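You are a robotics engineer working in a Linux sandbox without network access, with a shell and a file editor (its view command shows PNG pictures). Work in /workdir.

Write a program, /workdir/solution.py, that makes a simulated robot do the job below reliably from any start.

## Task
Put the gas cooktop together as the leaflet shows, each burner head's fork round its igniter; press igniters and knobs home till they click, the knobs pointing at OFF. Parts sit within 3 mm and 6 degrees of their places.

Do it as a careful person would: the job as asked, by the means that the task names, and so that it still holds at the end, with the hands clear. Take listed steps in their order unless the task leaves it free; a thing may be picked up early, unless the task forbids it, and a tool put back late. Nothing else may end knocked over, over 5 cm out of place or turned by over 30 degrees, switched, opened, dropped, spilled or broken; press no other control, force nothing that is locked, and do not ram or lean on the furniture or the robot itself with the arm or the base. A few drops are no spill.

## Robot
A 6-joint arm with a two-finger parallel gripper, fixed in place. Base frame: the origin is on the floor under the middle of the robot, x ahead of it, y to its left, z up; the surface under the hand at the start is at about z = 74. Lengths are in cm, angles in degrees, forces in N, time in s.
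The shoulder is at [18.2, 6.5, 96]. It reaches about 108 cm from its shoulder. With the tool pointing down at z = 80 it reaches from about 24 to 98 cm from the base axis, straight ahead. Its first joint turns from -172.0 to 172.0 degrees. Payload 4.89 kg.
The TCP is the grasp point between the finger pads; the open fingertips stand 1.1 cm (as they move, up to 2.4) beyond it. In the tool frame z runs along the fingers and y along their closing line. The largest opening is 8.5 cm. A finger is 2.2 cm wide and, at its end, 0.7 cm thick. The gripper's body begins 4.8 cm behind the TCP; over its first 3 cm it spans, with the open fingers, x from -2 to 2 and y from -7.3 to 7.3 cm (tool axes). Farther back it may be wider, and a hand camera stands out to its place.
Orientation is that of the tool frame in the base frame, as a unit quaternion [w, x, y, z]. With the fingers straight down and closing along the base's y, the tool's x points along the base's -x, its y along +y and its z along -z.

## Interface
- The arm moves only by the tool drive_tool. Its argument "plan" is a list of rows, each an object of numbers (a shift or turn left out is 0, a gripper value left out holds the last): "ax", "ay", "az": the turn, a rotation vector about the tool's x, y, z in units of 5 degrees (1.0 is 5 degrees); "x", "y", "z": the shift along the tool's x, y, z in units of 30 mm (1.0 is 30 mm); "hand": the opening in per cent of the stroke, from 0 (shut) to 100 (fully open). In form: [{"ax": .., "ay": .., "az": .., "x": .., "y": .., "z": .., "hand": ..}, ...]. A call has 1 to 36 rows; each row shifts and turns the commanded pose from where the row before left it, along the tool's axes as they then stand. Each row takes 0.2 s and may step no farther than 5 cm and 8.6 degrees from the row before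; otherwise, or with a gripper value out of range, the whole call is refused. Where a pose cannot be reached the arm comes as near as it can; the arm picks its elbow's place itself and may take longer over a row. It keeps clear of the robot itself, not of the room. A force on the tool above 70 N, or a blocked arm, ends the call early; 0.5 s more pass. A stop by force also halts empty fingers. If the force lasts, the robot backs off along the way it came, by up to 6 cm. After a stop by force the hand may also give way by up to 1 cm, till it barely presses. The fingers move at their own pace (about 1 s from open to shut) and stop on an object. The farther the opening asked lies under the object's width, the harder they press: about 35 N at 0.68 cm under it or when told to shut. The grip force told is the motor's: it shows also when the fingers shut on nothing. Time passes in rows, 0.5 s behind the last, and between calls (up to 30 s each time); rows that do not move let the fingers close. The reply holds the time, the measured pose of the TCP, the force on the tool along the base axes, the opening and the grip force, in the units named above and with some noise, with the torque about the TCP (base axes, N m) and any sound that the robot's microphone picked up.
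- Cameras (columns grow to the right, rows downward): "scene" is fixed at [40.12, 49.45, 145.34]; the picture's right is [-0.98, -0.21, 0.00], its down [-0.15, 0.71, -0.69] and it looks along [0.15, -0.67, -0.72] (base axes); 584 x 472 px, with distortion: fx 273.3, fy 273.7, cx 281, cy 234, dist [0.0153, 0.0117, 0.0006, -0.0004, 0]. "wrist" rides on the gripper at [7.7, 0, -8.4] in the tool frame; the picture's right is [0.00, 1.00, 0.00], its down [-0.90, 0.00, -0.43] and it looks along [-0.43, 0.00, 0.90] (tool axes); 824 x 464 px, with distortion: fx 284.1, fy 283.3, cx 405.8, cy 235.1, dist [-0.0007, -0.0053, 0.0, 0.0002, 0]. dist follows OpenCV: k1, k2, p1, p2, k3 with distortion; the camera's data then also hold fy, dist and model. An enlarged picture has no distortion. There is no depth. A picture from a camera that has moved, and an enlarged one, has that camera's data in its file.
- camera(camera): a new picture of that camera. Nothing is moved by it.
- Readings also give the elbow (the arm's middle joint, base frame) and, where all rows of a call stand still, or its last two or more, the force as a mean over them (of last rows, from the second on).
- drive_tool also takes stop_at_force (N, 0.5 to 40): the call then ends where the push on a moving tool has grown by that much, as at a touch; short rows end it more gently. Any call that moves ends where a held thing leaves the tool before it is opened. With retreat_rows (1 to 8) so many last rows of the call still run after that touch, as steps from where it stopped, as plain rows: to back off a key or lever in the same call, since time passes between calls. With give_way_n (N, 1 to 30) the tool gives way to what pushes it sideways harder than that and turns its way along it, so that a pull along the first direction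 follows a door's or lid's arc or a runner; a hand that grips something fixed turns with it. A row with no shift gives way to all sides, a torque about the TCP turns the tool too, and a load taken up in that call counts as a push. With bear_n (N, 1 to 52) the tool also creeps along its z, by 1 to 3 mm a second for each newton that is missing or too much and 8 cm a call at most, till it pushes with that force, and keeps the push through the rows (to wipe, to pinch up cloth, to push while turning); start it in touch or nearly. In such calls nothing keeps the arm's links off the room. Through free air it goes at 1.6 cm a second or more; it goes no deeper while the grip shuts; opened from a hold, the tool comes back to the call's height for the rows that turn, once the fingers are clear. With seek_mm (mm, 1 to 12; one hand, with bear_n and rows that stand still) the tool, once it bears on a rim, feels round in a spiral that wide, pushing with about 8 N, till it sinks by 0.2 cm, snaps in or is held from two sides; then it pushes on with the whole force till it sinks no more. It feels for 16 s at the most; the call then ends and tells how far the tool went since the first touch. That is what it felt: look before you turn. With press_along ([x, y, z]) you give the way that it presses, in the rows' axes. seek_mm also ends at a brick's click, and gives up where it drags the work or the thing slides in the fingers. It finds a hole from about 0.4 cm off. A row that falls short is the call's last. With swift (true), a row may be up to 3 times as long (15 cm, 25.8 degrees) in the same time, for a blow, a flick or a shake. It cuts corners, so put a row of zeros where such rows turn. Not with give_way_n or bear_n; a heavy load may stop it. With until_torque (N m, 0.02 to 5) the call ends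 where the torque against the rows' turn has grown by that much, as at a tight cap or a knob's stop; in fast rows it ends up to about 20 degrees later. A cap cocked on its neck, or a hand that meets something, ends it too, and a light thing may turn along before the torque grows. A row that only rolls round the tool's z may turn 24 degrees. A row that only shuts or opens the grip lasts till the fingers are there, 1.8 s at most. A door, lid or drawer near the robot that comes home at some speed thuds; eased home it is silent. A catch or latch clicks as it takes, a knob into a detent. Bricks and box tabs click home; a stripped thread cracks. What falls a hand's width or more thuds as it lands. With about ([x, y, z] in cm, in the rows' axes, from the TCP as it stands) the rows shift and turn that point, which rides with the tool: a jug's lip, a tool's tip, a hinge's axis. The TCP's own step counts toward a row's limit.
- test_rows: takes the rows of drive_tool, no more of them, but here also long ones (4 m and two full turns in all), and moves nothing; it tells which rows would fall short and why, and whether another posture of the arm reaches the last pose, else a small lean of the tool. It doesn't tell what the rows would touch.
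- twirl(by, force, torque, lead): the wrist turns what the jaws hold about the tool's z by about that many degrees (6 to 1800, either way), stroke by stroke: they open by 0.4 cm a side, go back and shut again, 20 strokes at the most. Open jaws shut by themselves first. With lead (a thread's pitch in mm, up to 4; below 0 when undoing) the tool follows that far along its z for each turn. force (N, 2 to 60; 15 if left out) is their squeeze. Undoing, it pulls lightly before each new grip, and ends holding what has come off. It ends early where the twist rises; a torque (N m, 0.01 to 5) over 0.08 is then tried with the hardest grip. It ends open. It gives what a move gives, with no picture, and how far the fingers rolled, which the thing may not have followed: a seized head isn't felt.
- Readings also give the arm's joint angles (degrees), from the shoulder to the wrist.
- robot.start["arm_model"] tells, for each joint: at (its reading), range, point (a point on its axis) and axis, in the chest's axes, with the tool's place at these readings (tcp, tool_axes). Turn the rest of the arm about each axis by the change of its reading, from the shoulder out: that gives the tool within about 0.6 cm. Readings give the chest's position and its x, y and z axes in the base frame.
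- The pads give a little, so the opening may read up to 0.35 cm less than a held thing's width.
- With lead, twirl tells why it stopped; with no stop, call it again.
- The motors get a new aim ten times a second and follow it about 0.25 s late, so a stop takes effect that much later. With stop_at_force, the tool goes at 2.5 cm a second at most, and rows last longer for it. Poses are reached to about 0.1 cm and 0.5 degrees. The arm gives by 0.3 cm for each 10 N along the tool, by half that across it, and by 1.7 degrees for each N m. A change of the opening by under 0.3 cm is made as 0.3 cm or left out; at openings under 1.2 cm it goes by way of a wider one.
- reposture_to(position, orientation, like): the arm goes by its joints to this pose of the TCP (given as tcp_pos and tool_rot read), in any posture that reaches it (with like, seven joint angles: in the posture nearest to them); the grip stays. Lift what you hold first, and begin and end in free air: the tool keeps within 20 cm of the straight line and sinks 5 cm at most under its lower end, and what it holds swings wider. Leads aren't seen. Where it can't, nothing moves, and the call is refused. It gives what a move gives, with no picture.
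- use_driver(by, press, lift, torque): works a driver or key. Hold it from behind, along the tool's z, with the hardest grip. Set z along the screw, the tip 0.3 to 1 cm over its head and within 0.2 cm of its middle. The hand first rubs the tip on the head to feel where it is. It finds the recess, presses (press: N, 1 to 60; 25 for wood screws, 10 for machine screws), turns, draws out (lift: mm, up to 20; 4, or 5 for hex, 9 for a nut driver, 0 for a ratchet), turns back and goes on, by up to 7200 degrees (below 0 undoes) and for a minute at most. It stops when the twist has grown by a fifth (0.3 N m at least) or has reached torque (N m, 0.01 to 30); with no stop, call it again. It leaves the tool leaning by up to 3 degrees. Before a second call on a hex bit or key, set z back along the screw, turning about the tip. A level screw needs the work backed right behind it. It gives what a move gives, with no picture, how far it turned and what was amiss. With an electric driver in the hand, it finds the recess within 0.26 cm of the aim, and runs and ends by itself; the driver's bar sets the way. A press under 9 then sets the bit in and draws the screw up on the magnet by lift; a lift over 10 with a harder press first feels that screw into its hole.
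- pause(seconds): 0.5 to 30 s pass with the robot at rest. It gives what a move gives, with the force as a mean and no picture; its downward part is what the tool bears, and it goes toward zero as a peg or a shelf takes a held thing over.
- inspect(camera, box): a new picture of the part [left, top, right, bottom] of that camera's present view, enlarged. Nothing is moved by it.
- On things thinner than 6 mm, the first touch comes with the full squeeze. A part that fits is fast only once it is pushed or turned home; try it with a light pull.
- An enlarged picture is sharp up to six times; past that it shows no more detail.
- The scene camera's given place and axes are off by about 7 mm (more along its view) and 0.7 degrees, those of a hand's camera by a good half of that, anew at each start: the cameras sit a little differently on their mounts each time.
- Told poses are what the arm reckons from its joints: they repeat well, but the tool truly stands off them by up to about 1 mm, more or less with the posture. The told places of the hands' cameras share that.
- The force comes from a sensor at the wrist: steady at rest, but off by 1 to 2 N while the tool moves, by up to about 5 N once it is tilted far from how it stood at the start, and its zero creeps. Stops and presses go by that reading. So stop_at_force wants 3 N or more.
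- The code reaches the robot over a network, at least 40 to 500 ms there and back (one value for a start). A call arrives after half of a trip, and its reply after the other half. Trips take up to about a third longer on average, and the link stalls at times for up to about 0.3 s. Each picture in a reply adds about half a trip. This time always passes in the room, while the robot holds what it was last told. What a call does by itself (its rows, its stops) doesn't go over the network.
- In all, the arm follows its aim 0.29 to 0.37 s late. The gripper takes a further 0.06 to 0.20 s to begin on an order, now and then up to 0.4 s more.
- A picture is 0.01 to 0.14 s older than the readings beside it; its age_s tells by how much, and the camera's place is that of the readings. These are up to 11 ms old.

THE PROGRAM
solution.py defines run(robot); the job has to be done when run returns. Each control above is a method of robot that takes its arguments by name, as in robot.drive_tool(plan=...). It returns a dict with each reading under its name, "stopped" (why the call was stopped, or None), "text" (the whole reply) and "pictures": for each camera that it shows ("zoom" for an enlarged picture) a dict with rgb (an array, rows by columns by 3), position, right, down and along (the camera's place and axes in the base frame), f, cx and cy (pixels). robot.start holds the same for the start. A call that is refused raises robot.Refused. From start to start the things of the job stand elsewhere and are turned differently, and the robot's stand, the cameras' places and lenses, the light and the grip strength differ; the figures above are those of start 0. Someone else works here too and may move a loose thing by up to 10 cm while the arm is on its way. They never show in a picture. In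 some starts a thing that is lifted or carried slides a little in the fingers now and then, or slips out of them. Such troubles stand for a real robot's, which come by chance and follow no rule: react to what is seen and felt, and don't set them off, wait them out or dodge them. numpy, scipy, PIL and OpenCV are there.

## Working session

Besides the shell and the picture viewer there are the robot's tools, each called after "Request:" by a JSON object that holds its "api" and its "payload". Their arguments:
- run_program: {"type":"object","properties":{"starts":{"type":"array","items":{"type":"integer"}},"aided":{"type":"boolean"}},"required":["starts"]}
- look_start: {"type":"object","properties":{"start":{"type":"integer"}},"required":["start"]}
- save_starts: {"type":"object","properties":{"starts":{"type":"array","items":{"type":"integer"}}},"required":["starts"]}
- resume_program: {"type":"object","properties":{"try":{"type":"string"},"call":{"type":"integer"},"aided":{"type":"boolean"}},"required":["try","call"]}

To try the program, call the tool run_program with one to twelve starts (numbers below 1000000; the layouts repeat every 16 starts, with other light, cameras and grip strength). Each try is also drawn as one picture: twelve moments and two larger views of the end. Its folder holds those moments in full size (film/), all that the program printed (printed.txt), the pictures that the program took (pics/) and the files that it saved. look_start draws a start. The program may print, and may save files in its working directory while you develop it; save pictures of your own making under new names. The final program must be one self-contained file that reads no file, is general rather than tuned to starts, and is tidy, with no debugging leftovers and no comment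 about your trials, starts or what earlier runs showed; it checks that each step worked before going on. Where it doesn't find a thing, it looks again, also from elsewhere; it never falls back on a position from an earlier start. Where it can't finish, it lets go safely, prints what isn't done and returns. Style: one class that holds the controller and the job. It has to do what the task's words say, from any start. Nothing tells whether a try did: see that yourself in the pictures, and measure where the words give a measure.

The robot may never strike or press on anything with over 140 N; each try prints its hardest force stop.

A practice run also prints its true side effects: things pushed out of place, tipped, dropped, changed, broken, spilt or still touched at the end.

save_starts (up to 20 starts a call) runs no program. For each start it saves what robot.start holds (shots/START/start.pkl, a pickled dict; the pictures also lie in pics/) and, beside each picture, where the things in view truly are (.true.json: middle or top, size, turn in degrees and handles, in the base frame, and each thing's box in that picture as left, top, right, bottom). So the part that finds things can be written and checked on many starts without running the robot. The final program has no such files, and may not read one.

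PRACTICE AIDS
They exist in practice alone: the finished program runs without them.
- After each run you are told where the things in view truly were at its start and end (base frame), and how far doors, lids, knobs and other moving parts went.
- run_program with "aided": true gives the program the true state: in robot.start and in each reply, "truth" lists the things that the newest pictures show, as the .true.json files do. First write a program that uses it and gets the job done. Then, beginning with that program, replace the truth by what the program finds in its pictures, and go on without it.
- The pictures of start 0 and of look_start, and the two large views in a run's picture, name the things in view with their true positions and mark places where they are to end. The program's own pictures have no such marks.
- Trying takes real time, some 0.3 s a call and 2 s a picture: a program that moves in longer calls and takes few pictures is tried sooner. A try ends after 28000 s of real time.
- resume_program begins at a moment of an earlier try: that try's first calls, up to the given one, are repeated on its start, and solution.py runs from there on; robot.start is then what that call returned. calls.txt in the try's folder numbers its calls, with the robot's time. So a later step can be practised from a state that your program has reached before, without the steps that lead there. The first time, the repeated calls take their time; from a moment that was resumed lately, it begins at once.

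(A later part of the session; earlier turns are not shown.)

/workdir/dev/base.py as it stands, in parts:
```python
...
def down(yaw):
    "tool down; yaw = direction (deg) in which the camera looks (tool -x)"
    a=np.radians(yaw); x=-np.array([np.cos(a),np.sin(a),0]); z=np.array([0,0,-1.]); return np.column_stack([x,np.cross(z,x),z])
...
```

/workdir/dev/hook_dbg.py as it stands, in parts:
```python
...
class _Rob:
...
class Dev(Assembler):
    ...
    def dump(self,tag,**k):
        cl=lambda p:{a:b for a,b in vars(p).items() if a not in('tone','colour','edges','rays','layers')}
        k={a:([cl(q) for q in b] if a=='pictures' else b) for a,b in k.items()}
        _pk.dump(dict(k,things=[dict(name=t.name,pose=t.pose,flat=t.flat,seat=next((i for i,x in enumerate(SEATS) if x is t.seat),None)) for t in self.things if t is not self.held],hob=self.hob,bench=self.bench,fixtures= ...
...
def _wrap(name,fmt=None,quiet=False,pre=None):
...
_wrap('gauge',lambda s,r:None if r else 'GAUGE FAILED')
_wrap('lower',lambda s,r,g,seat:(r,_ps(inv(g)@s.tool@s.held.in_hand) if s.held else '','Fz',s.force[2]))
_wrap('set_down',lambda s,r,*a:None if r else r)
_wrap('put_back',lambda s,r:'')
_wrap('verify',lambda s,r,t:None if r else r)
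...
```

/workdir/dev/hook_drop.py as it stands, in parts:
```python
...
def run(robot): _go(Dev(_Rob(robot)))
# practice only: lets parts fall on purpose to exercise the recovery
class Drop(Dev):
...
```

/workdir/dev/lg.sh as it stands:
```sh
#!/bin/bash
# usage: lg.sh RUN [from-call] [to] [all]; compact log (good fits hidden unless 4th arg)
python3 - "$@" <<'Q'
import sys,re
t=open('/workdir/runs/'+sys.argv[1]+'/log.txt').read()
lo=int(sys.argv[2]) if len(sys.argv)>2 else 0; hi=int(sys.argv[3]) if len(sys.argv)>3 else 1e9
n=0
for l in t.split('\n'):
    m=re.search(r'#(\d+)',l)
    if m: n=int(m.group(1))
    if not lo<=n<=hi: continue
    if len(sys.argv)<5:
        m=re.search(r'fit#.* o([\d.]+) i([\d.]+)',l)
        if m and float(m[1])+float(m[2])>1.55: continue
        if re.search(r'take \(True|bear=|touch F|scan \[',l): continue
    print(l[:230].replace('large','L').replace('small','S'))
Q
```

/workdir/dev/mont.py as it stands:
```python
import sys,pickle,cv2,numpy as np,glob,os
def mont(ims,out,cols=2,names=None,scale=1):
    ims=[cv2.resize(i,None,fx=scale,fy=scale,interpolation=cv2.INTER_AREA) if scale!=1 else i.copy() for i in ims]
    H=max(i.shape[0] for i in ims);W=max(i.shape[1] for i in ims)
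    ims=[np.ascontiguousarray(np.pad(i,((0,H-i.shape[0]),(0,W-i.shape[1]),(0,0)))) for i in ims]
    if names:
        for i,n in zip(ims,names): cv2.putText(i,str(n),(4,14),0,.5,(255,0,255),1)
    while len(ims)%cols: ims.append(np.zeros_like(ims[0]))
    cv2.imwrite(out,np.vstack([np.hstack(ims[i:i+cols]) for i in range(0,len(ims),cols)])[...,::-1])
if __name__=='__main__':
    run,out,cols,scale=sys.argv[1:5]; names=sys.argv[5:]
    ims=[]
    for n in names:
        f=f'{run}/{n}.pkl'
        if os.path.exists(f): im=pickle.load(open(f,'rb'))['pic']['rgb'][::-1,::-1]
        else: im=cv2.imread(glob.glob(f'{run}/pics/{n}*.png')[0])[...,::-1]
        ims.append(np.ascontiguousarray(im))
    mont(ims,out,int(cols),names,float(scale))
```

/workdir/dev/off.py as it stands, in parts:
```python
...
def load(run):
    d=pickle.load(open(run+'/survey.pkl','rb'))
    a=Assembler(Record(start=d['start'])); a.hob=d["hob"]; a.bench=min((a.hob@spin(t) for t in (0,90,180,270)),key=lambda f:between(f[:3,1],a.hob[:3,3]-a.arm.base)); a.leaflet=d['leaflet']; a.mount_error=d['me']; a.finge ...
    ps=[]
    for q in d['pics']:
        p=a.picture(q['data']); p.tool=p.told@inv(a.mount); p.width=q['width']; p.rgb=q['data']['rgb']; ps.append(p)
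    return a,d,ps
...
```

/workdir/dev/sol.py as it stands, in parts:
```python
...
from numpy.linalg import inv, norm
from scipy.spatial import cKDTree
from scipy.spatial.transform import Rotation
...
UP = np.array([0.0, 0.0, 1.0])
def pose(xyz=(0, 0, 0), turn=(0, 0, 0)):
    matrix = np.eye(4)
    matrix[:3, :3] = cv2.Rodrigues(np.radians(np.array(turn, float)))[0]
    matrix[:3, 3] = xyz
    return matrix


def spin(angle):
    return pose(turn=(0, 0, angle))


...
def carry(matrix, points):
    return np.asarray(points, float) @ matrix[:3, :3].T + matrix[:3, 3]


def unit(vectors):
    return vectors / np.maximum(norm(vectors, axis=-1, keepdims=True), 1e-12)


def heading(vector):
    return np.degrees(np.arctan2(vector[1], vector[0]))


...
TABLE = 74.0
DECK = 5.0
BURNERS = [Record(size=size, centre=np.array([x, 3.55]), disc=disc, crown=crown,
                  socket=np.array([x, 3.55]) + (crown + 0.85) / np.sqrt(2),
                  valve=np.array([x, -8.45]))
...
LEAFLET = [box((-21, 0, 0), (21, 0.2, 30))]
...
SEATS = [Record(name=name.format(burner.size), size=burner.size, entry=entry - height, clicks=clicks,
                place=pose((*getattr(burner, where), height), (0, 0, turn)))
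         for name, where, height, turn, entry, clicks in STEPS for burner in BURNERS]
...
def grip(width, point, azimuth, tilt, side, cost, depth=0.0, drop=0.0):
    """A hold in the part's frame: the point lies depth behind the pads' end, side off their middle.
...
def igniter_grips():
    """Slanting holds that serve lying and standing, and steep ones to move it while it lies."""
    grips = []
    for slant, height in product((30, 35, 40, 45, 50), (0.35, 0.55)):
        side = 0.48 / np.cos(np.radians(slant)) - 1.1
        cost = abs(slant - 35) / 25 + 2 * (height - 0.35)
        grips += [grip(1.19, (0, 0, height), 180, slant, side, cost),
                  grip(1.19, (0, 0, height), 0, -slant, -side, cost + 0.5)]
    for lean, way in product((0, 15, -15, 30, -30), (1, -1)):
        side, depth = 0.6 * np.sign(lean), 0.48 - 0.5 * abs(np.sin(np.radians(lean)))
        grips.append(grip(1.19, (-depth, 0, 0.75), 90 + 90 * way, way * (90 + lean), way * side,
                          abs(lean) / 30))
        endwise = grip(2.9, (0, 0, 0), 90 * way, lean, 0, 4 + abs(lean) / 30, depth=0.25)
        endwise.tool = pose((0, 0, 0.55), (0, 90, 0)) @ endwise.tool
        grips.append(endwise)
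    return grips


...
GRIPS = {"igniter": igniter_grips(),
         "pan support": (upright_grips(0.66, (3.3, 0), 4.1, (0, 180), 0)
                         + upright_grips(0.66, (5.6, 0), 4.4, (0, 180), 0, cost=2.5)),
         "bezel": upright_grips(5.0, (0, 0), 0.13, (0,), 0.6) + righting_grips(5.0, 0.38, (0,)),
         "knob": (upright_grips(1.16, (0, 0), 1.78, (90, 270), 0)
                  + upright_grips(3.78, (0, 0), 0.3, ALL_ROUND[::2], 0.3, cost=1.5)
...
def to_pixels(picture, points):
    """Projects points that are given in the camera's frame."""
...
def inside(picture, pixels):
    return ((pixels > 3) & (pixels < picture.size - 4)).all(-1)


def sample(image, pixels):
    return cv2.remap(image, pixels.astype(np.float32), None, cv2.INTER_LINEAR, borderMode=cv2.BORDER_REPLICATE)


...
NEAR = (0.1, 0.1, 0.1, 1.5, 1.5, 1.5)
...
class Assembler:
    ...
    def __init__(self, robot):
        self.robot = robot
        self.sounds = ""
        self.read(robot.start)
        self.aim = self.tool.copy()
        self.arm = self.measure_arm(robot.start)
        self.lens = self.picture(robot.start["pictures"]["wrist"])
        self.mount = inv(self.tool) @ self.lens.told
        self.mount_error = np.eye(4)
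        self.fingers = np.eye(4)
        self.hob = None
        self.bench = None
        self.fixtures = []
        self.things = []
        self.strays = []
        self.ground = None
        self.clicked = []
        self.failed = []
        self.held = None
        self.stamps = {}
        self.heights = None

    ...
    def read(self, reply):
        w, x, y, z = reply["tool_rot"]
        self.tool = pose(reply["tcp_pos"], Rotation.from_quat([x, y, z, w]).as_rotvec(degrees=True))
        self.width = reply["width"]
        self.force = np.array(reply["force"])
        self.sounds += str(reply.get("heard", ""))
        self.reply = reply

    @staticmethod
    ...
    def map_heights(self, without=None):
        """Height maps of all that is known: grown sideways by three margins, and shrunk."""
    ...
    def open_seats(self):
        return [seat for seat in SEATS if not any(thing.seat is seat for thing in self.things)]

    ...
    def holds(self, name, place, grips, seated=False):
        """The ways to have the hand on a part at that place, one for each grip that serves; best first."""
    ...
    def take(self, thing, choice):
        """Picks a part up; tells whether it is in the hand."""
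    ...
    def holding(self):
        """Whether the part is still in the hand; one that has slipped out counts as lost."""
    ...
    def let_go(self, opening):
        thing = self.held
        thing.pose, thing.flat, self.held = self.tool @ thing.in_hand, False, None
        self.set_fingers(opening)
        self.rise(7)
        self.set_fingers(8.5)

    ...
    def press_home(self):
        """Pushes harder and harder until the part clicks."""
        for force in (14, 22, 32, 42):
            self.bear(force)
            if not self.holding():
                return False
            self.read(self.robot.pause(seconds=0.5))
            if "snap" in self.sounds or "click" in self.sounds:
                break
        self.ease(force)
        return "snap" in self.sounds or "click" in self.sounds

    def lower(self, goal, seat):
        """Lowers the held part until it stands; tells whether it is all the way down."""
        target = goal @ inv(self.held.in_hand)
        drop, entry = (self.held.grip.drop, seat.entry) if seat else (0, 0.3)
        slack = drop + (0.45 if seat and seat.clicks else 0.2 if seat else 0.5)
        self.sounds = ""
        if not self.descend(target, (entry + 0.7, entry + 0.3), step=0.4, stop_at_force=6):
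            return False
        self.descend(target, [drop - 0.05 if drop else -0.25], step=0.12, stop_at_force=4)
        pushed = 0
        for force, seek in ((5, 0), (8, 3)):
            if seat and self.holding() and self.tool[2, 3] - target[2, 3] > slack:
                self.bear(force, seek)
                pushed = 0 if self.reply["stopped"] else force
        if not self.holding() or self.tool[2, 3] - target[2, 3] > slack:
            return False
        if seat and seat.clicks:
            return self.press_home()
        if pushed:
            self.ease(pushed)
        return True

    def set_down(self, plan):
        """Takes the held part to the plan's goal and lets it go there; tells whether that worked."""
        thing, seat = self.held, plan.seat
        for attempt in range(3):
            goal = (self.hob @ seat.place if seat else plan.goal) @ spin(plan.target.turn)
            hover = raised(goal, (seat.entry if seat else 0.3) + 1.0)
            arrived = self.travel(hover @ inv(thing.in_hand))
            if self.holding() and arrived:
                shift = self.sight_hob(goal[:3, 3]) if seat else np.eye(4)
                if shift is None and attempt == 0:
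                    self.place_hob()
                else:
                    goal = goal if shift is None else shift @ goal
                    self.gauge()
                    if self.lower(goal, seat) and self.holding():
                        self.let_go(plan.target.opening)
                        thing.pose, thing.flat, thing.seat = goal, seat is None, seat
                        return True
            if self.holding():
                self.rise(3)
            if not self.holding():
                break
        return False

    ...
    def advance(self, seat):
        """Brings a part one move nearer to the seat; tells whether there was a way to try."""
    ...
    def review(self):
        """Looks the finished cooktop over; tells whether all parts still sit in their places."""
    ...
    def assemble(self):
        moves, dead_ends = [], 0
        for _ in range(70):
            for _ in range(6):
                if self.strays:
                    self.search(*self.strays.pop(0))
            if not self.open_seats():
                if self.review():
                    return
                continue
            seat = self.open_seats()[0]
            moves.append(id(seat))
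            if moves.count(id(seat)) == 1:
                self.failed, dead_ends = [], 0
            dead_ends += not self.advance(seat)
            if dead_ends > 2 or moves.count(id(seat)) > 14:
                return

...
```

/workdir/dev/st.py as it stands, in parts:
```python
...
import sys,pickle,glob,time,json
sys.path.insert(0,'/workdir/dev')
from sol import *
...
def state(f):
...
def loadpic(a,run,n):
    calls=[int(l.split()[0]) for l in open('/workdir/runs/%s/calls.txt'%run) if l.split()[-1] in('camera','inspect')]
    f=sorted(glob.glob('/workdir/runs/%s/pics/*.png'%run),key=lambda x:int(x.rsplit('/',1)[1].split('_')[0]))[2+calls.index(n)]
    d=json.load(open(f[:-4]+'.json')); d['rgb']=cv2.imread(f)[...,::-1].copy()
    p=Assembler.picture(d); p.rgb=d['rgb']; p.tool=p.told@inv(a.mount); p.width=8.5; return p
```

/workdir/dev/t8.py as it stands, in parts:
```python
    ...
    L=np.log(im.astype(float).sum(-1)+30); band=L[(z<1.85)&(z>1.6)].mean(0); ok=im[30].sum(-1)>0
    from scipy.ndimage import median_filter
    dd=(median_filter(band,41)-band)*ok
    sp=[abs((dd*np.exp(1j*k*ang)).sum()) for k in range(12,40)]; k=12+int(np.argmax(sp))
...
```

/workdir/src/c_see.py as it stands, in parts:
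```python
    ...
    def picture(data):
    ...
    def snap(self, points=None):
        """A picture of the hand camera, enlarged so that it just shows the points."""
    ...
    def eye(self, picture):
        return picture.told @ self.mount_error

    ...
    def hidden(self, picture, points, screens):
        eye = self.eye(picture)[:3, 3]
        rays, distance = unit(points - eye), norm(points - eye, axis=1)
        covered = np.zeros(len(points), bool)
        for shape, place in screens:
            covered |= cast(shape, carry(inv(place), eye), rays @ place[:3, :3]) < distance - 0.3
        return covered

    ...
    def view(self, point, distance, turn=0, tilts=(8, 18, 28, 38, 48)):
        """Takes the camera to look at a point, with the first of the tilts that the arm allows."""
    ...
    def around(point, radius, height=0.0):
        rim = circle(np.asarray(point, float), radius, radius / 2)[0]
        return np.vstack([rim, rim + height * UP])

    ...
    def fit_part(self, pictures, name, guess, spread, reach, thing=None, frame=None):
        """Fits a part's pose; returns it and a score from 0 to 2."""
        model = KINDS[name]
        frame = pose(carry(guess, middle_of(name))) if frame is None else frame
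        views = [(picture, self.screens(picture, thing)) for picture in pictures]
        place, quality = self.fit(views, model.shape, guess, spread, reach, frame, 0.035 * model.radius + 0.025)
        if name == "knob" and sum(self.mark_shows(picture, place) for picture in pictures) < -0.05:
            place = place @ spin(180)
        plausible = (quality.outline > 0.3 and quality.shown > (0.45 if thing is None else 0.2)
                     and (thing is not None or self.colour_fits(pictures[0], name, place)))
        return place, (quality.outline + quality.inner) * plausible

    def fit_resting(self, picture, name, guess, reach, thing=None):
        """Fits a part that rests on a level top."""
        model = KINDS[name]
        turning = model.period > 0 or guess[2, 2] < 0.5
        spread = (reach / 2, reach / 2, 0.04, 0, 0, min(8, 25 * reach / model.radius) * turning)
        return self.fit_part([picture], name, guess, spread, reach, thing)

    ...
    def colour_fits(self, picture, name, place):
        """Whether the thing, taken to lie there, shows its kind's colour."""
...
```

View /workdir/v/m.png

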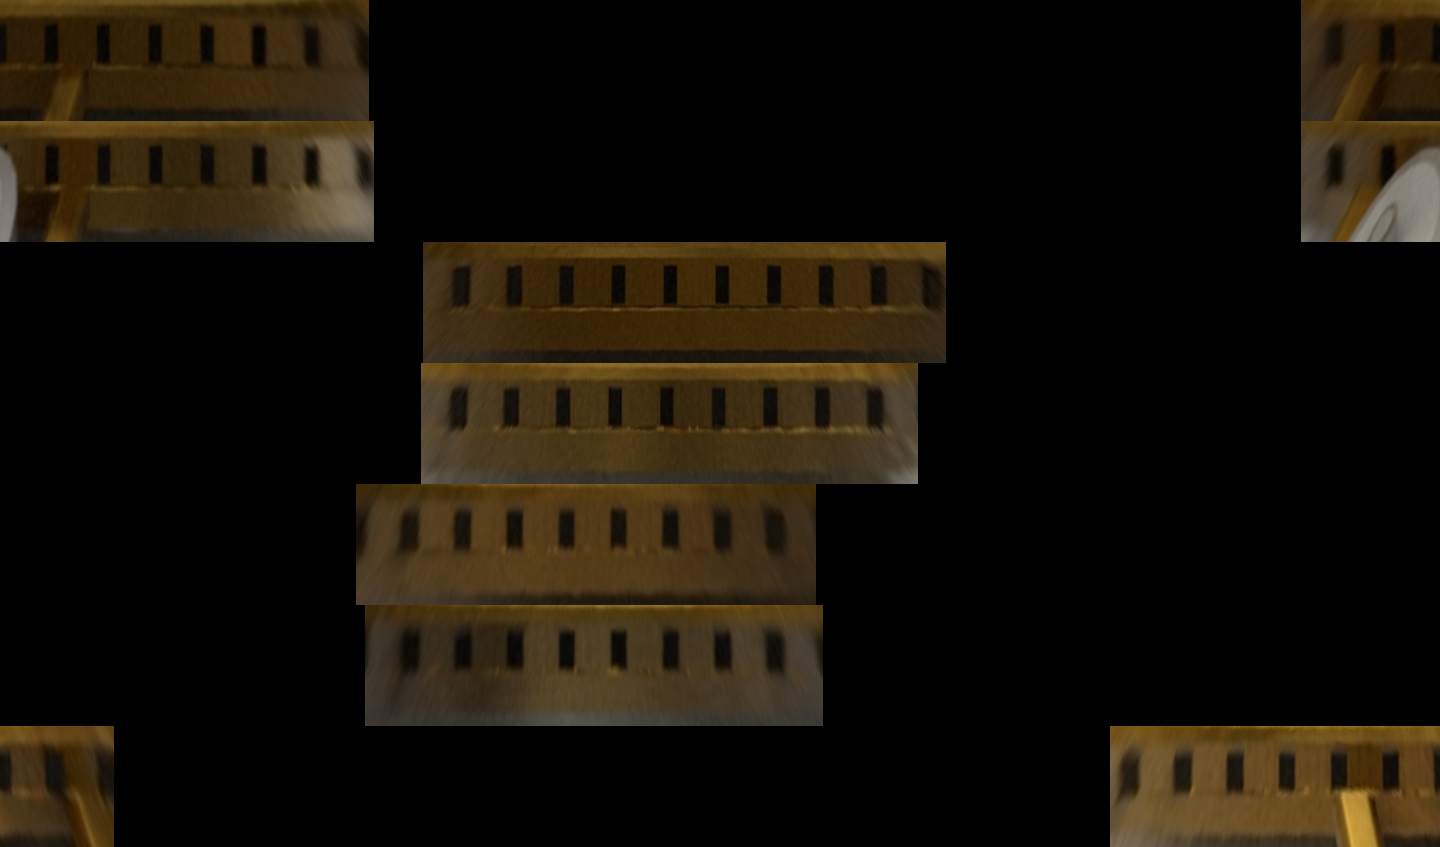

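```bash
cd /workdir && python3 - <<'E'
import re
def sub(f,a,b,n=1):
    s=open(f).read(); assert s.count(a)>=1,(f,a); open(f,'w').write(s.replace(a,b) if n==0 else s.replace(a,b,n))
sub('src/a_geom.py','''DECK = 5.0
''','''DECK = 5.0
PORTS = 28
''')
sub('src/a_geom.py','''    """Slanting holds that serve lying and standing, and steep ones to move it while it lies."""
    grips = []
''','''    """Slanting holds that serve lying and standing, steep ones for lying, high ones for within a fork."""
    grips = [grip(1.19, (0, 0, 0.7 + abs(tilt) / 80), 0, tilt, side, 6)
             for tilt, side in product((0, 15, -15, 30, -30), (0.5, -0.5))]
''')
sub('src/b_arm.py','''        self.sounds = ""
        self.read''','''        self.sounds = ""
        self.popped = False
        self.read''')
sub('src/b_arm.py','''        self.sounds += str(reply.get("heard", ""))
''','''        self.sounds += str(reply.get("heard", ""))
        self.popped |= "pop" in str(reply.get("heard", ""))
''')
sub('src/c_see.py','''        plausible = (quality.outline > 0.3 and quality.shown > (0.45 if thing is None else 0.2)
                     and (thing is not None or self.colour_fits(pictures[0], name, place)))
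''','''        plausible = (quality.outline > 0.3 and quality.shown > (0.45 if thing is None else 0.2)
                     and (thing is not None or self.colour_fits(pictures[0], name, place)))
        if plausible and thing is not None and model.colour == "brass":
            place = place @ spin(self.port_turn(*views[0], model, place))
            turn, plausible = self.fork_turn(*views[0], model, place)
            place = place @ spin(turn)
''')
sub('src/c_see.py','''    def fit_resting(self''','''    def port_turn(self, picture, screens, model, place):
        """The small turn that lays a burner head's flame ports on the dark spots round its crown."""
        seen, angles = inv(self.eye(picture)) @ place, np.radians(np.arange(0, 360, 0.5))
        out = np.column_stack([np.cos(angles), np.sin(angles), 0 * angles])
        points = (model.radius - 0.01) * out + 1.65 * UP
        pixels = to_pixels(picture, carry(seen, points))
        shows = (inside(picture, pixels) & ((unit(inv(seen)[:3, 3] - points) * out).sum(1) > 0.2)
                 & ~self.hidden(picture, carry(place, points), screens))
        light = sample(picture.colour, pixels[None])[0, :, 0]
        dark = np.clip(median_filter(light, 25, mode="wrap") - light, 0, 0.4) * shows
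        wave = dark @ np.exp(1j * PORTS * angles)
        return np.angle(wave, deg=True) / PORTS if abs(wave) > max(1.5, 0.5 * dark.sum()) else 0.0

    def fork_turn(self, picture, screens, model, place):
        """The turn, by whole ports, at which a burner head's fork shows; and whether that is sure."""
        turns, merits = np.arange(PORTS) * 360 / PORTS, []
        for turn in turns:
            scene = picture, model.shape[1:], lambda _: place @ spin(turn), screens + [(model.shape[:1], place)]
            trace = self.trace(scene, np.zeros(1), 0.05, 0.08)
            shows = trace is not None and trace.shown > 0.15
            merits.append(self.merit([trace], np.zeros(1), 0.04) if shows else np.nan)
        best = np.nan_to_num(merits).argmax()
        if merits[best] > 0.5 and merits[best] > np.nan_to_num(merits[0]) + 0.2:
            return turns[best], True
        return 0.0, not merits[0] < 0.25

    def fit_resting(self''')
sub('src/a_geom.py','from scipy.spatial import cKDTree','from scipy.ndimage import median_filter\nfrom scipy.spatial import cKDTree')
E
dev/build.sh hook_dbg
cat > dev/t9.py <<'E'
from st import *
import sol
class A(Assembler):
    def port_turn(s,*a):
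        r=super().port_turn(*a); print('   port %.2f'%r,end=' '); return r
    def merit(s,t,c,b):
        r=super().merit(t,c,b)
        if len(c)==1: s.ms.append(r)
        return r
for run,pl,n,name in [('017_start4',147,149,'large'),('017_start4',164,164,'large'),('017_start2',130,132,'large'),('017_start2',159,159,'large'),('017_start4',164,166,'small'),('017_start4',181,181,'small'),('017_start2',159,161,'small'),('017_start4',322,349,'large'),('017_start4',322,354,'small'),('017_start2',321,349,'large'),('017_start2',321,360,'small')]:
    f=sorted(glob.glob('/workdir/runs/%s/plan*.pkl'%run),key=lambda f:abs(int(f[-7:-4])-pl))[0]
    a,d,_=state(f); name+=' burner head'; a.__class__=A
    t=[t for t in a.things if t.name==name][0]; p=loadpic(a,run,n)
    for off in (0,5,14,40,180):
        a.ms=[]; t0=time.time()
        place,s=a.fit_resting(p,name,t.pose@spin(off),0.5,t) if t.flat else a.fit_part([p],name,t.pose@spin(off),NEAR,0.4,t)
        print(run,n,name[:5],off,'score %.2f yaw %.2f'%(s,heading((inv(t.pose)@place)[:3,0])),len(a.ms),np.sort(a.ms)[::-1][:3],'%.2fs'%(time.time()-t0))
E
cd dev && python3 t9.py
```

```text
   port 0.11 017_start4 149 large 0 score 1.90 yaw 0.06 28 [0.76 0.26 0.25] 0.30s
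   port 0.10 017_start4 149 large 5 score 1.90 yaw 0.06 28 [0.76 0.26 0.25] 0.30s
   port 4.44 017_start4 149 large 14 score 1.64 yaw 0.06 28 [0.76 0.26 0.25] 0.29s
   port 2.43 017_start4 149 large 40 score 1.62 yaw 0.08 28 [0.76 0.26 0.25] 0.30s
   port 0.82 017_start4 149 large 180 score 1.71 yaw 0.07 28 [0.76 0.26 0.25] 0.30s
   port 0.23 017_start4 164 large 0 score 1.95 yaw 0.06 28 [0.76 0.29 0.29] 0.30s
   port -5.22 017_start4 164 large 5 score 1.84 yaw 0.07 28 [0.76 0.29 0.28] 0.29s
   port -0.58 017_start4 164 large 14 score 1.80 yaw 0.06 28 [0.76 0.29 0.28] 0.29s
   port -1.47 017_start4 164 large 40 score 1.68 yaw 0.07 28 [0.76 0.29 0.29] 0.31s
   port -0.33 017_start4 164 large 180 score 1.81 yaw 0.06 28 [0.76 0.29 0.29] 0.31s
   port 0.28 017_start2 132 large 0 score 1.85 yaw -4.46 28 [0.67 0.21 0.18] 0.26s
   port -5.48 017_start2 132 large 5 score 1.78 yaw -4.46 28 [0.67 0.21 0.18] 0.28s
   port -5.95 017_start2 132 large 14 score 1.75 yaw -4.44 28 [0.66 0.21 0.18] 0.31s
   port 4.18 017_start2 132 large 40 score 1.69 yaw -4.46 28 [0.67 0.21 0.18] 0.32s
   port 5.93 017_start2 132 large 180 score 1.66 yaw -4.46 28 [0.67 0.21 0.18] 0.32s
   port -0.58 017_start2 159 large 0 score 1.94 yaw -3.20 28 [0.68 0.29 0.27] 0.33s
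   port 4.47 017_start2 159 large 5 score 1.89 yaw -3.22 28 [0.69 0.29 0.28] 0.33s
   port -4.81 017_start2 159 large 14 score 1.88 yaw -3.20 28 [0.68 0.3  0.28] 0.32s
   port -4.51 017_start2 159 large 40 score 1.79 yaw -3.19 28 [0.67 0.29 0.27] 0.29s
   port -3.33 017_start2 159 large 180 score 1.83 yaw -3.22 28 [0.69 0.29 0.28] 0.27s
   port 0.17 017_start4 166 small 0 score 1.94 yaw 0.12 28 [0.86 0.24 0.2 ] 0.28s
   port 0.15 017_start4 166 small 5 score 1.94 yaw 0.11 28 [0.87 0.24 0.2 ] 0.24s
   port 5.79 017_start4 166 small 14 score 1.75 yaw 0.12 28 [0.87 0.24 0.19] 0.27s
   port -0.22 017_start4 166 small 40 score 1.64 yaw 0.12 28 [0.86 0.24 0.2 ] 0.29s
   port 0.53 017_start4 166 small 180 score 1.66 yaw 0.12 28 [0.87 0.24 0.2 ] 0.28s
   port 0.24 017_start4 181 small 0 score 1.95 yaw 0.34 28 [0.83 0.31 0.23] 0.25s
   port -5.97 017_start4 181 small 5 score 1.86 yaw 0.34 28 [0.83 0.31 0.23] 0.29s
   port -0.59 017_start4 181 small 14 score 1.78 yaw 0.33 28 [0.83 0.31 0.23] 0.30s
   port -1.06 017_start4 181 small 40 score 1.69 yaw 0.35 28 [0.83 0.3  0.23] 0.30s
   port -0.10 017_start4 181 small 180 score 1.65 yaw 0.34 28 [0.83 0.32 0.23] 0.29s
   port 0.22 017_start2 161 small 0 score 1.96 yaw -0.36 28 [0.82 0.26 0.24] 0.29s
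   port 0.22 017_start2 161 small 5 score 1.97 yaw -0.36 28 [0.82 0.26 0.24] 0.29s
   port 5.47 017_start2 161 small 14 score 1.73 yaw -0.39 28 [0.83 0.26 0.24] 0.29s
   port -0.68 017_start2 161 small 40 score 1.64 yaw -0.36 28 [0.82 0.26 0.24] 0.29s
   port -0.53 017_start2 161 small 180 score 1.69 yaw -0.39 28 [0.82 0.26 0.24] 0.29s
   port -0.22 017_start4 349 large 0 score 1.84 yaw -0.14 28 [0.81 0.47 0.45] 0.29s
   port -3.53 017_start4 349 large 5 score 1.60 yaw -0.23 28 [0.75 0.51 0.46] 0.29s
   port -3.22 017_start4 349 large 14 score 1.40 yaw -0.06 28 [0.81 0.48 0.46] 0.29s
   port -0.76 017_start4 349 large 40 score 1.32 yaw -0.05 28 [0.83 0.47 0.46] 0.28s
   port -1.14 017_start4 349 large 180 score 1.37 yaw -0.06 28 [0.83 0.48 0.47] 0.28s
   port -0.42 017_start4 354 small 0 score 1.92 yaw 0.26 28 [0.79 0.42 0.4 ] 0.28s
   port -0.56 017_start4 354 small 5 score 1.90 yaw 0.28 28 [0.77 0.43 0.41] 0.28s
   port -1.58 017_start4 354 small 14 score 1.77 yaw 0.30 28 [0.8  0.42 0.41] 0.32s
   port -0.83 017_start4 354 small 40 score 1.40 yaw 0.67 28 [0.77 0.41 0.4 ] 0.29s
   port -0.12 017_start4 354 small 180 score 1.55 yaw 0.56 28 [0.81 0.41 0.4 ] 0.26s
   port -1.93 017_start2 349 large 0 score 1.68 yaw -1.88 26 [0.33 0.31 0.28] 0.30s
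   port 5.63 017_start2 349 large 5 score 0.00 yaw 10.98 26 [0.33 0.32 0.28] 0.29s
   port -3.59 017_start2 349 large 14 score 0.00 yaw 10.97 26 [0.33 0.3  0.28] 0.30s
   port -3.24 017_start2 349 large 40 score 0.00 yaw 36.68 26 [0.33 0.31 0.28] 0.30s
   port -1.54 017_start2 349 large 180 score 0.00 yaw 178.13 26 [0.33 0.31 0.26] 0.30s
   port -0.39 017_start2 360 small 0 score 1.83 yaw -0.80 26 [0.39 0.34 0.24] 0.30s
   port -5.44 017_start2 360 small 5 score 1.77 yaw -0.45 26 [0.43 0.36 0.29] 0.29s
   port -2.30 017_start2 360 small 14 score 0.00 yaw 12.37 26 [0.43 0.37 0.3 ] 0.28s
   port -1.97 017_start2 360 small 40 score 0.00 yaw 38.15 26 [0.44 0.38 0.3 ] 0.29s
   port -0.92 017_start2 360 small 180 score 0.00 yaw 179.16 26 [0.4  0.35 0.23] 0.29s
```

```bash
cd /workdir && cat > dev/ed.py <<'E'
def sub(f,a,b):
    f='/workdir/'+f; s=open(f).read(); assert s.count(a)==1,(f,s.count(a),a); open(f,'w').write(s.replace(a,b))
E
python3 - <<'E'
import sys; sys.path.insert(0,'/workdir/dev')
from ed import sub
sub('src/c_see.py','''            turn, plausible = self.fork_turn(*views[0], model, place)
            place = place @ spin(turn)
''','''            turn = 0 if thing is self.held else self.fork_turn(*views[0], model, place)
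            place, plausible = place @ spin(turn or 0), turn is not None or not thing.flat
''')
sub('src/c_see.py','''at which a burner head's fork shows; and whether that is sure."""''','''at which a burner head's fork shows; None where it does not."""''')
sub('src/c_see.py','''0.04) if shows else np.nan)
        best = np.nan_to_num(merits).argmax()
        if merits[best] > 0.5 and merits[best] > np.nan_to_num(merits[0]) + 0.2:
            return turns[best], True
        return 0.0, not merits[0] < 0.25
''','''0.04) if shows else 0)
        second, best = np.sort(merits)[-2:]
        return turns[np.argmax(merits)] if best > max(0.35, 1.45 * second) else None
''')
sub('src/b_arm.py','self.popped = False','self.pops = []')
sub('src/b_arm.py','''        self.popped |= "pop" in str(reply.get("heard", ""))
''','''        if "pop" in str(reply.get("heard", "")):
            self.pops.append(self.tool[:3, 3])
''')
sub('src/d_job.py','''    def lower(self, goal, seat):
        """Lowers the held part until it stands; tells whether it is all the way down."""''','''    def lower(self, goal, seat, feel):
        """Lowers the held part until it stands, feeling for the way in if allowed; tells whether it is down."""''')
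sub('src/d_job.py','''        for force, seek in ((5, 0), (8, 3)):''','''        for force, seek in ((5, 0), (8, 3))[:1 + feel]:''')
sub('src/d_job.py','''        if not self.holding() or self.tool[2, 3] - target[2, 3] > slack:
            return False''','''        if not self.holding() or self.unclipped() or self.tool[2, 3] - target[2, 3] > slack:
            return False''')
sub('src/d_job.py','''                    if self.lower(goal, seat) and self.holding():''','''                    if self.lower(goal, seat, attempt == 2 or bool(seat and seat.clicks)) and self.holding():''')
sub('src/d_job.py','''            if not self.holding():
                break
        return False
''','''            if not self.holding() or (seat and self.unclipped()):
                break
        return False
''')
sub('src/d_job.py','''        if not self.holding() or self.unclipped() or self''','''        if not self.holding() or (seat and self.unclipped()) or self''')
sub('src/d_job.py','''    def lower(self''','''    def unclipped(self):
        """The parts that had clicked home and near which a pop has been heard since."""
        return [thing for thing in self.things if thing.seat and thing.seat.clicks
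                and any(norm(thing.pose[:2, 3] - pop[:2]) < 11 for pop in self.pops)]

    def press_again(self, thing):
        self.map_heights(thing)
        choices = self.holds(thing.name, thing.pose, [hold for hold in GRIPS[thing.name] if not hold.righting])
        if choices and self.take(thing, choices[0]):
            self.sounds = ""
            self.press_home()
            if self.holding():
                self.let_go(choices[0].opening)
                thing.pose = self.hob @ thing.seat.place

    def lower(self''')
sub('src/d_job.py','''            if not self.open_seats():
                if self.review():''','''            loosened, self.pops = self.unclipped(), []
            for thing in loosened:
                self.press_again(thing)
            if not self.open_seats():
                if self.review():''')
sub('dev/hook_dbg.py',"lambda s,r,g,seat:(r,","lambda s,r,g,seat,f:(r,")
sub('dev/hook_dbg.py',"_wrap('put_back'","_wrap('press_again',lambda s,r,t:t.name+' '+s.sounds)\n_wrap('port_turn',lambda s,r,*a:None if s.quiet or abs(r)<1 else '%.1f'%r)\n_wrap('fork_turn',lambda s,r,*a:None if s.quiet or r==0 else str(r))\n_wrap('put_back'")
s=open('/workdir/dev/hook_drop.py').read()
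open('/workdir/dev/x_drop.py','w').write(s[s.index('# practice only'):])
E
rm dev/hook_drop.py
cat > dev/build.sh <<'E'
#!/bin/bash
# usage: build.sh [hook [extra]]
cd /workdir; cat src/*.py > dev/sol.py; cat dev/sol.py ${1:+dev/$1.py} ${2:+dev/$2.py} > solution.py; python3 -m py_compile solution.py
E
cat > dev/x_res.py <<'E'
def _restore(robot,f,cls=Dev):
    r=_Rob(robot); r.start=_pk.load(open(f.rsplit('/',1)[0]+'/start.pkl','rb')); a=cls(r); d=_pk.load(open(f,'rb')); r.n=int(f[-7:-4])
    a.hob=d['hob']; a.bench=d['bench']; a.mount_error=d['me']; a.fingers=d['fingers']; a.fixtures=[(LEAFLET,p) for p in d['fixtures']]; a.ground=d['ground']
    a.things=[Record(name=t['name'],pose=t['pose'],flat=t['flat'],seat=None if t['seat'] is None else SEATS[t['seat']]) for t in d['things']]
    a.clicked=[id(t.seat) for t in a.things if t.seat]
    a.read(r.pause(seconds=0.5)); a.aim=a.tool.copy(); _pk.dump(dict(r.start),open('start.pkl','wb'))
    return a
def run(robot):
    a=_restore(robot,'/workdir/runs/017_start2/plan159.pkl')
    a.pops=[a.tool[:3,3]]
    for t in a.unclipped(): a.press_again(t)
    a.advance(a.open_seats()[0])
    a.view(a.hob[:3,3],40); a.snap(a.around(a.hob[:3,3],19))
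E
dev/build.sh hook_dbg x_res
```

```text
(no output)
```

Request:
{"api": "resume_program", "payload": {"try": "017_start2", "call": 159}}

```text
start 2: the program ran to its end; ended at 530 s after 51 calls; force stops 0; side effects: none; picture: runs/018_start2/film.png
truly, at the start (base frame, cm): two-burner cooktop body middle [70.0, -35.9, 77.6], turned -135.0 degrees; large drip ring middle [85.9, -1.3, 74.6], turned -33.0 degrees; large burner head middle [102.5, -27.4, 75.0], turned -7.0 degrees; large flame cap middle [91.4, -22.6, 74.7], turned 142.0 degrees; pan support middle [109.5, -13.8, 76.7], turned 133.0 degrees; chrome bezel middle [81.6, -15.8, 74.4], turned -131.0 degrees; small drip ring middle [31.5, -56.6, 74.6], turned 118.0 degrees; small burner head middle [61.6, -61.3, 75.0], turned 117.0 degrees; small flame cap middle [52.1, -51.0, 74.7], turned -49.0 degrees; pan support middle [54.1, -74.4, 76.7], turned -148.0 degrees; chrome bezel middle [44.3, -36.3, 74.4], turned 175.0 degrees; gas knob middle [72.4, -7.6, 75.5], turned -68.0 degrees; white igniter middle [49.3, -31.2, 74.6], turned 141.0 degrees; gas knob middle [42.8, -49.8, 75.5], turned 36.0 degrees; white igniter middle [51.8, -24.0, 74.6], turned -100.0 degrees; igniter holder middle [57.8, -23.7, 74.8], turned -135.0 degrees
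truly, at the end (base frame, cm): two-burner cooktop body middle [70.0, -35.9, 77.6], turned -135.0 degrees; large drip ring middle [78.4, -32.8, 79.6], turned -64.0 degrees; large burner head middle [78.5, -33.4, 81.0], turned -92.0 degrees; large flame cap middle [91.4, -22.6, 74.7], turned 142.0 degrees; pan support middle [109.5, -13.8, 76.7], turned 133.0 degrees; chrome bezel middle [81.6, -15.8, 74.4], turned -131.0 degrees; small drip ring middle [66.8, -44.4, 79.6], turned 149.0 degrees; small burner head middle [61.6, -61.3, 75.0], turned 117.0 degrees; small flame cap middle [52.1, -51.0, 74.7], turned -49.0 degrees; pan support middle [54.1, -74.4, 76.7], turned -148.0 degrees; chrome bezel middle [44.3, -36.3, 74.4], turned 175.0 degrees; gas knob middle [72.4, -7.6, 75.5], turned -68.0 degrees; white igniter middle [66.8, -47.6, 81.4], turned -121.0 degrees; gas knob middle [42.8, -49.8, 75.5], turned 36.0 degrees; white igniter middle [78.4, -36.5, 81.5], turned -138.0 degrees; igniter holder middle [57.8, -23.7, 74.8], turned -135.0 degrees
```

```bash
cd /workdir && dev/lg.sh 018_start2 0 999 all; cat runs/018_start2/printed.txt
```

```text
   fit#162 igniter d=(0.09 -0.08 0.26|-0.1 0.4 -0.0) o1.00 i0.71 s0.80 
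   fit#164 igniter d=(0.00 -0.03 0.13|-0.1 -0.1 -0.0) o0.94 i1.00 s0.86 
#173 lose LOST igniter at (-5.6 6.2 1.79 tilt 0) 
#173 take (False, 'w', 8.52) 
#173 press_again igniter  
#175 scan [(1.1, 'igniter')] [4s]
   fit#176 igniter d=(-0.00 0.01 -0.29|0.7 -0.0 0.0) o0.37 i0.53 s0.62 
#176 scan_fallen ('igniter', [(1.1, 0.3, '(21.2 7.9 -0.14 tilt 84)'), (1.12, 0.3, '(22.8 9.9 -4.44 tilt 88)'), (1.05, 0.3, '(22.1 12.9 -4.21 tilt 85)')]) [11s]
#177 attitudes [] 
#177 examine False 
#179 attitudes ['(23.2 9.1 -3.80 tilt 112)'] 
#181 triangulate 0 
#181 examine False 
#183 attitudes [] 
#183 examine False 
#185 scan [] [3s]
#185 scan_fallen ('igniter', [(0.97, 0.4, '(22.9 10.0 -4.68 tilt 88)')]) [7s]
#186 attitudes ['(23.7 9.0 -3.87 tilt 97)', '(22.5 9.7 -2.11 tilt 156)', '(23.1 10.1 -5.13 tilt 88)'] 
#188 triangulate (0.99, 0.5, '(23.7 9.0 -3.94 tilt 97)') 
#188 examine False [3s]
#190 scan [] 
#190 scan_fallen ('igniter', []) [5s]
#192 scan [(1.08, 'igniter'), (1.06, 'igniter')] [3s]
   fit#193 igniter d=(-0.01 0.23 -0.25|6.3 0.0 0.0) o0.27 i0.34 s0.73 
#193 scan_fallen ('igniter', [(1.09, 0.5, '(22.7 9.8 -4.14 tilt 90)')]) [11s]
#194 attitudes ['(23.2 10.0 -3.60 tilt 158)', '(22.7 9.8 -3.92 tilt 95)'] 
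#196 triangulate (0.83, 0.2, '(22.9 9.9 -4.38 tilt 95)') 
#196 examine False [4s]
#198 scan [(1.28, 'holder')] 
#198 scan_fallen ('igniter', [(1.15, 0.5, '(23.4 10.1 -5.02 tilt 94)')]) [7s]
#199 attitudes ['(24.0 9.6 -5.29 tilt 113)', '(23.9 10.2 -5.78 tilt 94)'] 
#201 triangulate (0.84, 0.4, '(23.4 9.4 -4.16 tilt 113)') 
#201 examine False [3s]
#203 scan [] 
#203 scan_fallen ('igniter', []) [5s]
#205 scan [] [4s]
#205 scan_fallen ('igniter', [(1.7, 1.9, '(-5.7 6.3 1.82 tilt 1)'), (1.61, 1.8, '(-5.1 6.1 2.49 tilt 3)')]) [10s]
#206 attitudes ['(-5.4 6.2 2.16 tilt 1)', '(-4.5 5.8 2.78 tilt 64)', '(-5.2 6.1 2.72 tilt 16)', '(-5.4 5.8 0.94 tilt 126)', '(-4.5 5.6 1.95 tilt 136)'] 
#208 triangulate (1.61, 1.8, '(-5.5 6.2 2.01 tilt 0)') 
#208 examine ('(-5.5 6.2 2.01 tilt 0)', '', 'SEATED') [5s]
#208 search igniter missing [] [103s]
#208 advance ==== L igniter False open 9 t=523 cpu=105 [103s]
```

```bash
cd /workdir && python3 - <<'E'
import cv2,numpy as np,sys,re
sys.path.insert(0,'dev')
from mont import mont
n=[162,164]
mont([cv2.imread('runs/018_start2/fit%03d.jpg'%k)[...,::-1] for k in n],'v/m.png',2,n,0.9)
E
cd dev; python3 - <<'E'
from st import *
a,d,_=state('/workdir/runs/017_start2/plan159.pkl')
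t=[t for t in a.things if t.name=='igniter' and t.seat.size=='large'][0]
a.map_heights(t)
for c in a.holds(t.name,t.pose,GRIPS['igniter']):
    tool=inv(a.hob)@t.pose@spin(c.turn)@c.grip.tool
    print(round(c.cost,2),round(c.grip.cost,2),c.turn,c.opening,c.grip.width,c.grip.tilt,tool[:3,3],'y',tool[:3,1],'z',tool[:3,2])
E
```

```text
0.64 0.2 60 2.99 1.19 30 [-4.4   7.38  3.99] y [ 0.71 -0.71  0.  ] z [-0.35 -0.35 -0.87]
0.21 0.7 60 2.99 1.19 -30 [-4.4   7.38  3.99] y [-0.71  0.71  0.  ] z [-0.35 -0.35 -0.87]
1.17 0.0 45 2.99 1.19 35 [-4.02  7.09  3.86] y [ 0.5  -0.86  0.  ] z [-0.5  -0.29 -0.82]
0.64 0.6 60 2.99 1.19 30 [-4.4   7.38  4.19] y [ 0.71 -0.71  0.  ] z [-0.35 -0.35 -0.87]
0.21 1.1 60 2.99 1.19 -30 [-4.4   7.38  4.19] y [-0.71  0.71  0.  ] z [-0.35 -0.35 -0.87]
0.84 0.5 45 2.99 1.19 -35 [-4.02  7.09  3.86] y [-0.5   0.86  0.  ] z [-0.5  -0.29 -0.82]
1.18 0.2 45 2.99 1.19 40 [-3.92  7.15  3.72] y [ 0.5  -0.86  0.  ] z [-0.56 -0.32 -0.77]
0.83 0.7 45 2.99 1.19 -40 [-3.92  7.15  3.72] y [-0.5   0.86  0.  ] z [-0.56 -0.32 -0.77]
1.17 0.4 45 2.99 1.19 35 [-4.02  7.09  4.06] y [ 0.5  -0.86  0.  ] z [-0.5  -0.29 -0.82]
1.21 0.4 45 2.99 1.19 45 [-3.84  7.19  3.58] y [ 0.5  -0.86  0.  ] z [-0.61 -0.35 -0.71]
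0.82 0.9 45 2.99 1.19 -45 [-3.84  7.19  3.58] y [-0.5   0.86  0.  ] z [-0.61 -0.35 -0.71]
0.84 0.9 45 2.99 1.19 -35 [-4.02  7.09  4.06] y [-0.5   0.86  0.  ] z [-0.5  -0.29 -0.82]
1.18 0.6 45 2.99 1.19 40 [-3.92  7.15  3.92] y [ 0.5  -0.86  0.  ] z [-0.56 -0.32 -0.77]
1.23 0.6 45 2.99 1.19 50 [-3.78  7.23  3.45] y [ 0.5  -0.86  0.  ] z [-0.66 -0.38 -0.64]
0.81 1.1 45 2.99 1.19 -50 [-3.78  7.23  3.45] y [-0.5   0.86  0.  ] z [-0.66 -0.38 -0.64]
0.83 1.1 45 2.99 1.19 -40 [-3.92  7.15  3.92] y [-0.5   0.86  0.  ] z [-0.56 -0.32 -0.77]
1.21 0.8 45 2.99 1.19 45 [-3.84  7.19  3.78] y [ 0.5  -0.86  0.  ] z [-0.61 -0.35 -0.71]
0.82 1.3 45 2.99 1.19 -45 [-3.84  7.19  3.78] y [-0.5   0.86  0.  ] z [-0.61 -0.35 -0.71]
1.23 1.0 45 2.99 1.19 50 [-3.78  7.23  3.65] y [ 0.5  -0.86  0.  ] z [-0.66 -0.38 -0.64]
0.81 1.5 45 2.99 1.19 -50 [-3.78  7.23  3.65] y [-0.5   0.86  0.  ] z [-0.66 -0.38 -0.64]
0.21 6 60 2.99 1.19 -30 [-4.43  7.35  4.74] y [-0.71  0.71  0.  ] z [-0.35 -0.35 -0.87]
0.21 6 60 2.99 1.19 -30 [-5.04  6.74  5.24] y [-0.71  0.71  0.  ] z [-0.35 -0.35 -0.87]
0.23 6 60 2.99 1.19 -15 [-4.81  6.97  4.92] y [-0.71  0.71  0.  ] z [-0.18 -0.18 -0.97]
0.24 6 60 2.99 1.19 0 [-5.24  6.53  4.94] y [-0.71  0.71  0.  ] z [ 0.  0. -1.]
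0.25 6 60 2.99 1.19 15 [-5.7   6.07  5.18] y [-0.71  0.71  0.  ] z [ 0.18  0.18 -0.97]
0.25 6 60 2.99 1.19 30 [-6.16  5.61  5.24] y [-0.71  0.71  0.  ] z [ 0.35  0.35 -0.87]
0.55 6 240 2.99 1.19 -15 [-5.7   6.07  5.18] y [ 0.71 -0.71  0.  ] z [ 0.18  0.18 -0.97]
0.55 6 225 2.99 1.19 30 [-4.16  7.01  4.74] y [ 0.5  -0.86  0.  ] z [-0.43 -0.25 -0.87]
0.57 6 240 2.99 1.19 0 [-5.24  6.53  4.94] y [ 0.71 -0.71  0.  ] z [-0. -0. -1.]
0.6 6 240 2.99 1.19 15 [-4.81  6.97  4.92] y [ 0.71 -0.71  0.  ] z [-0.18 -0.18 -0.97]
```

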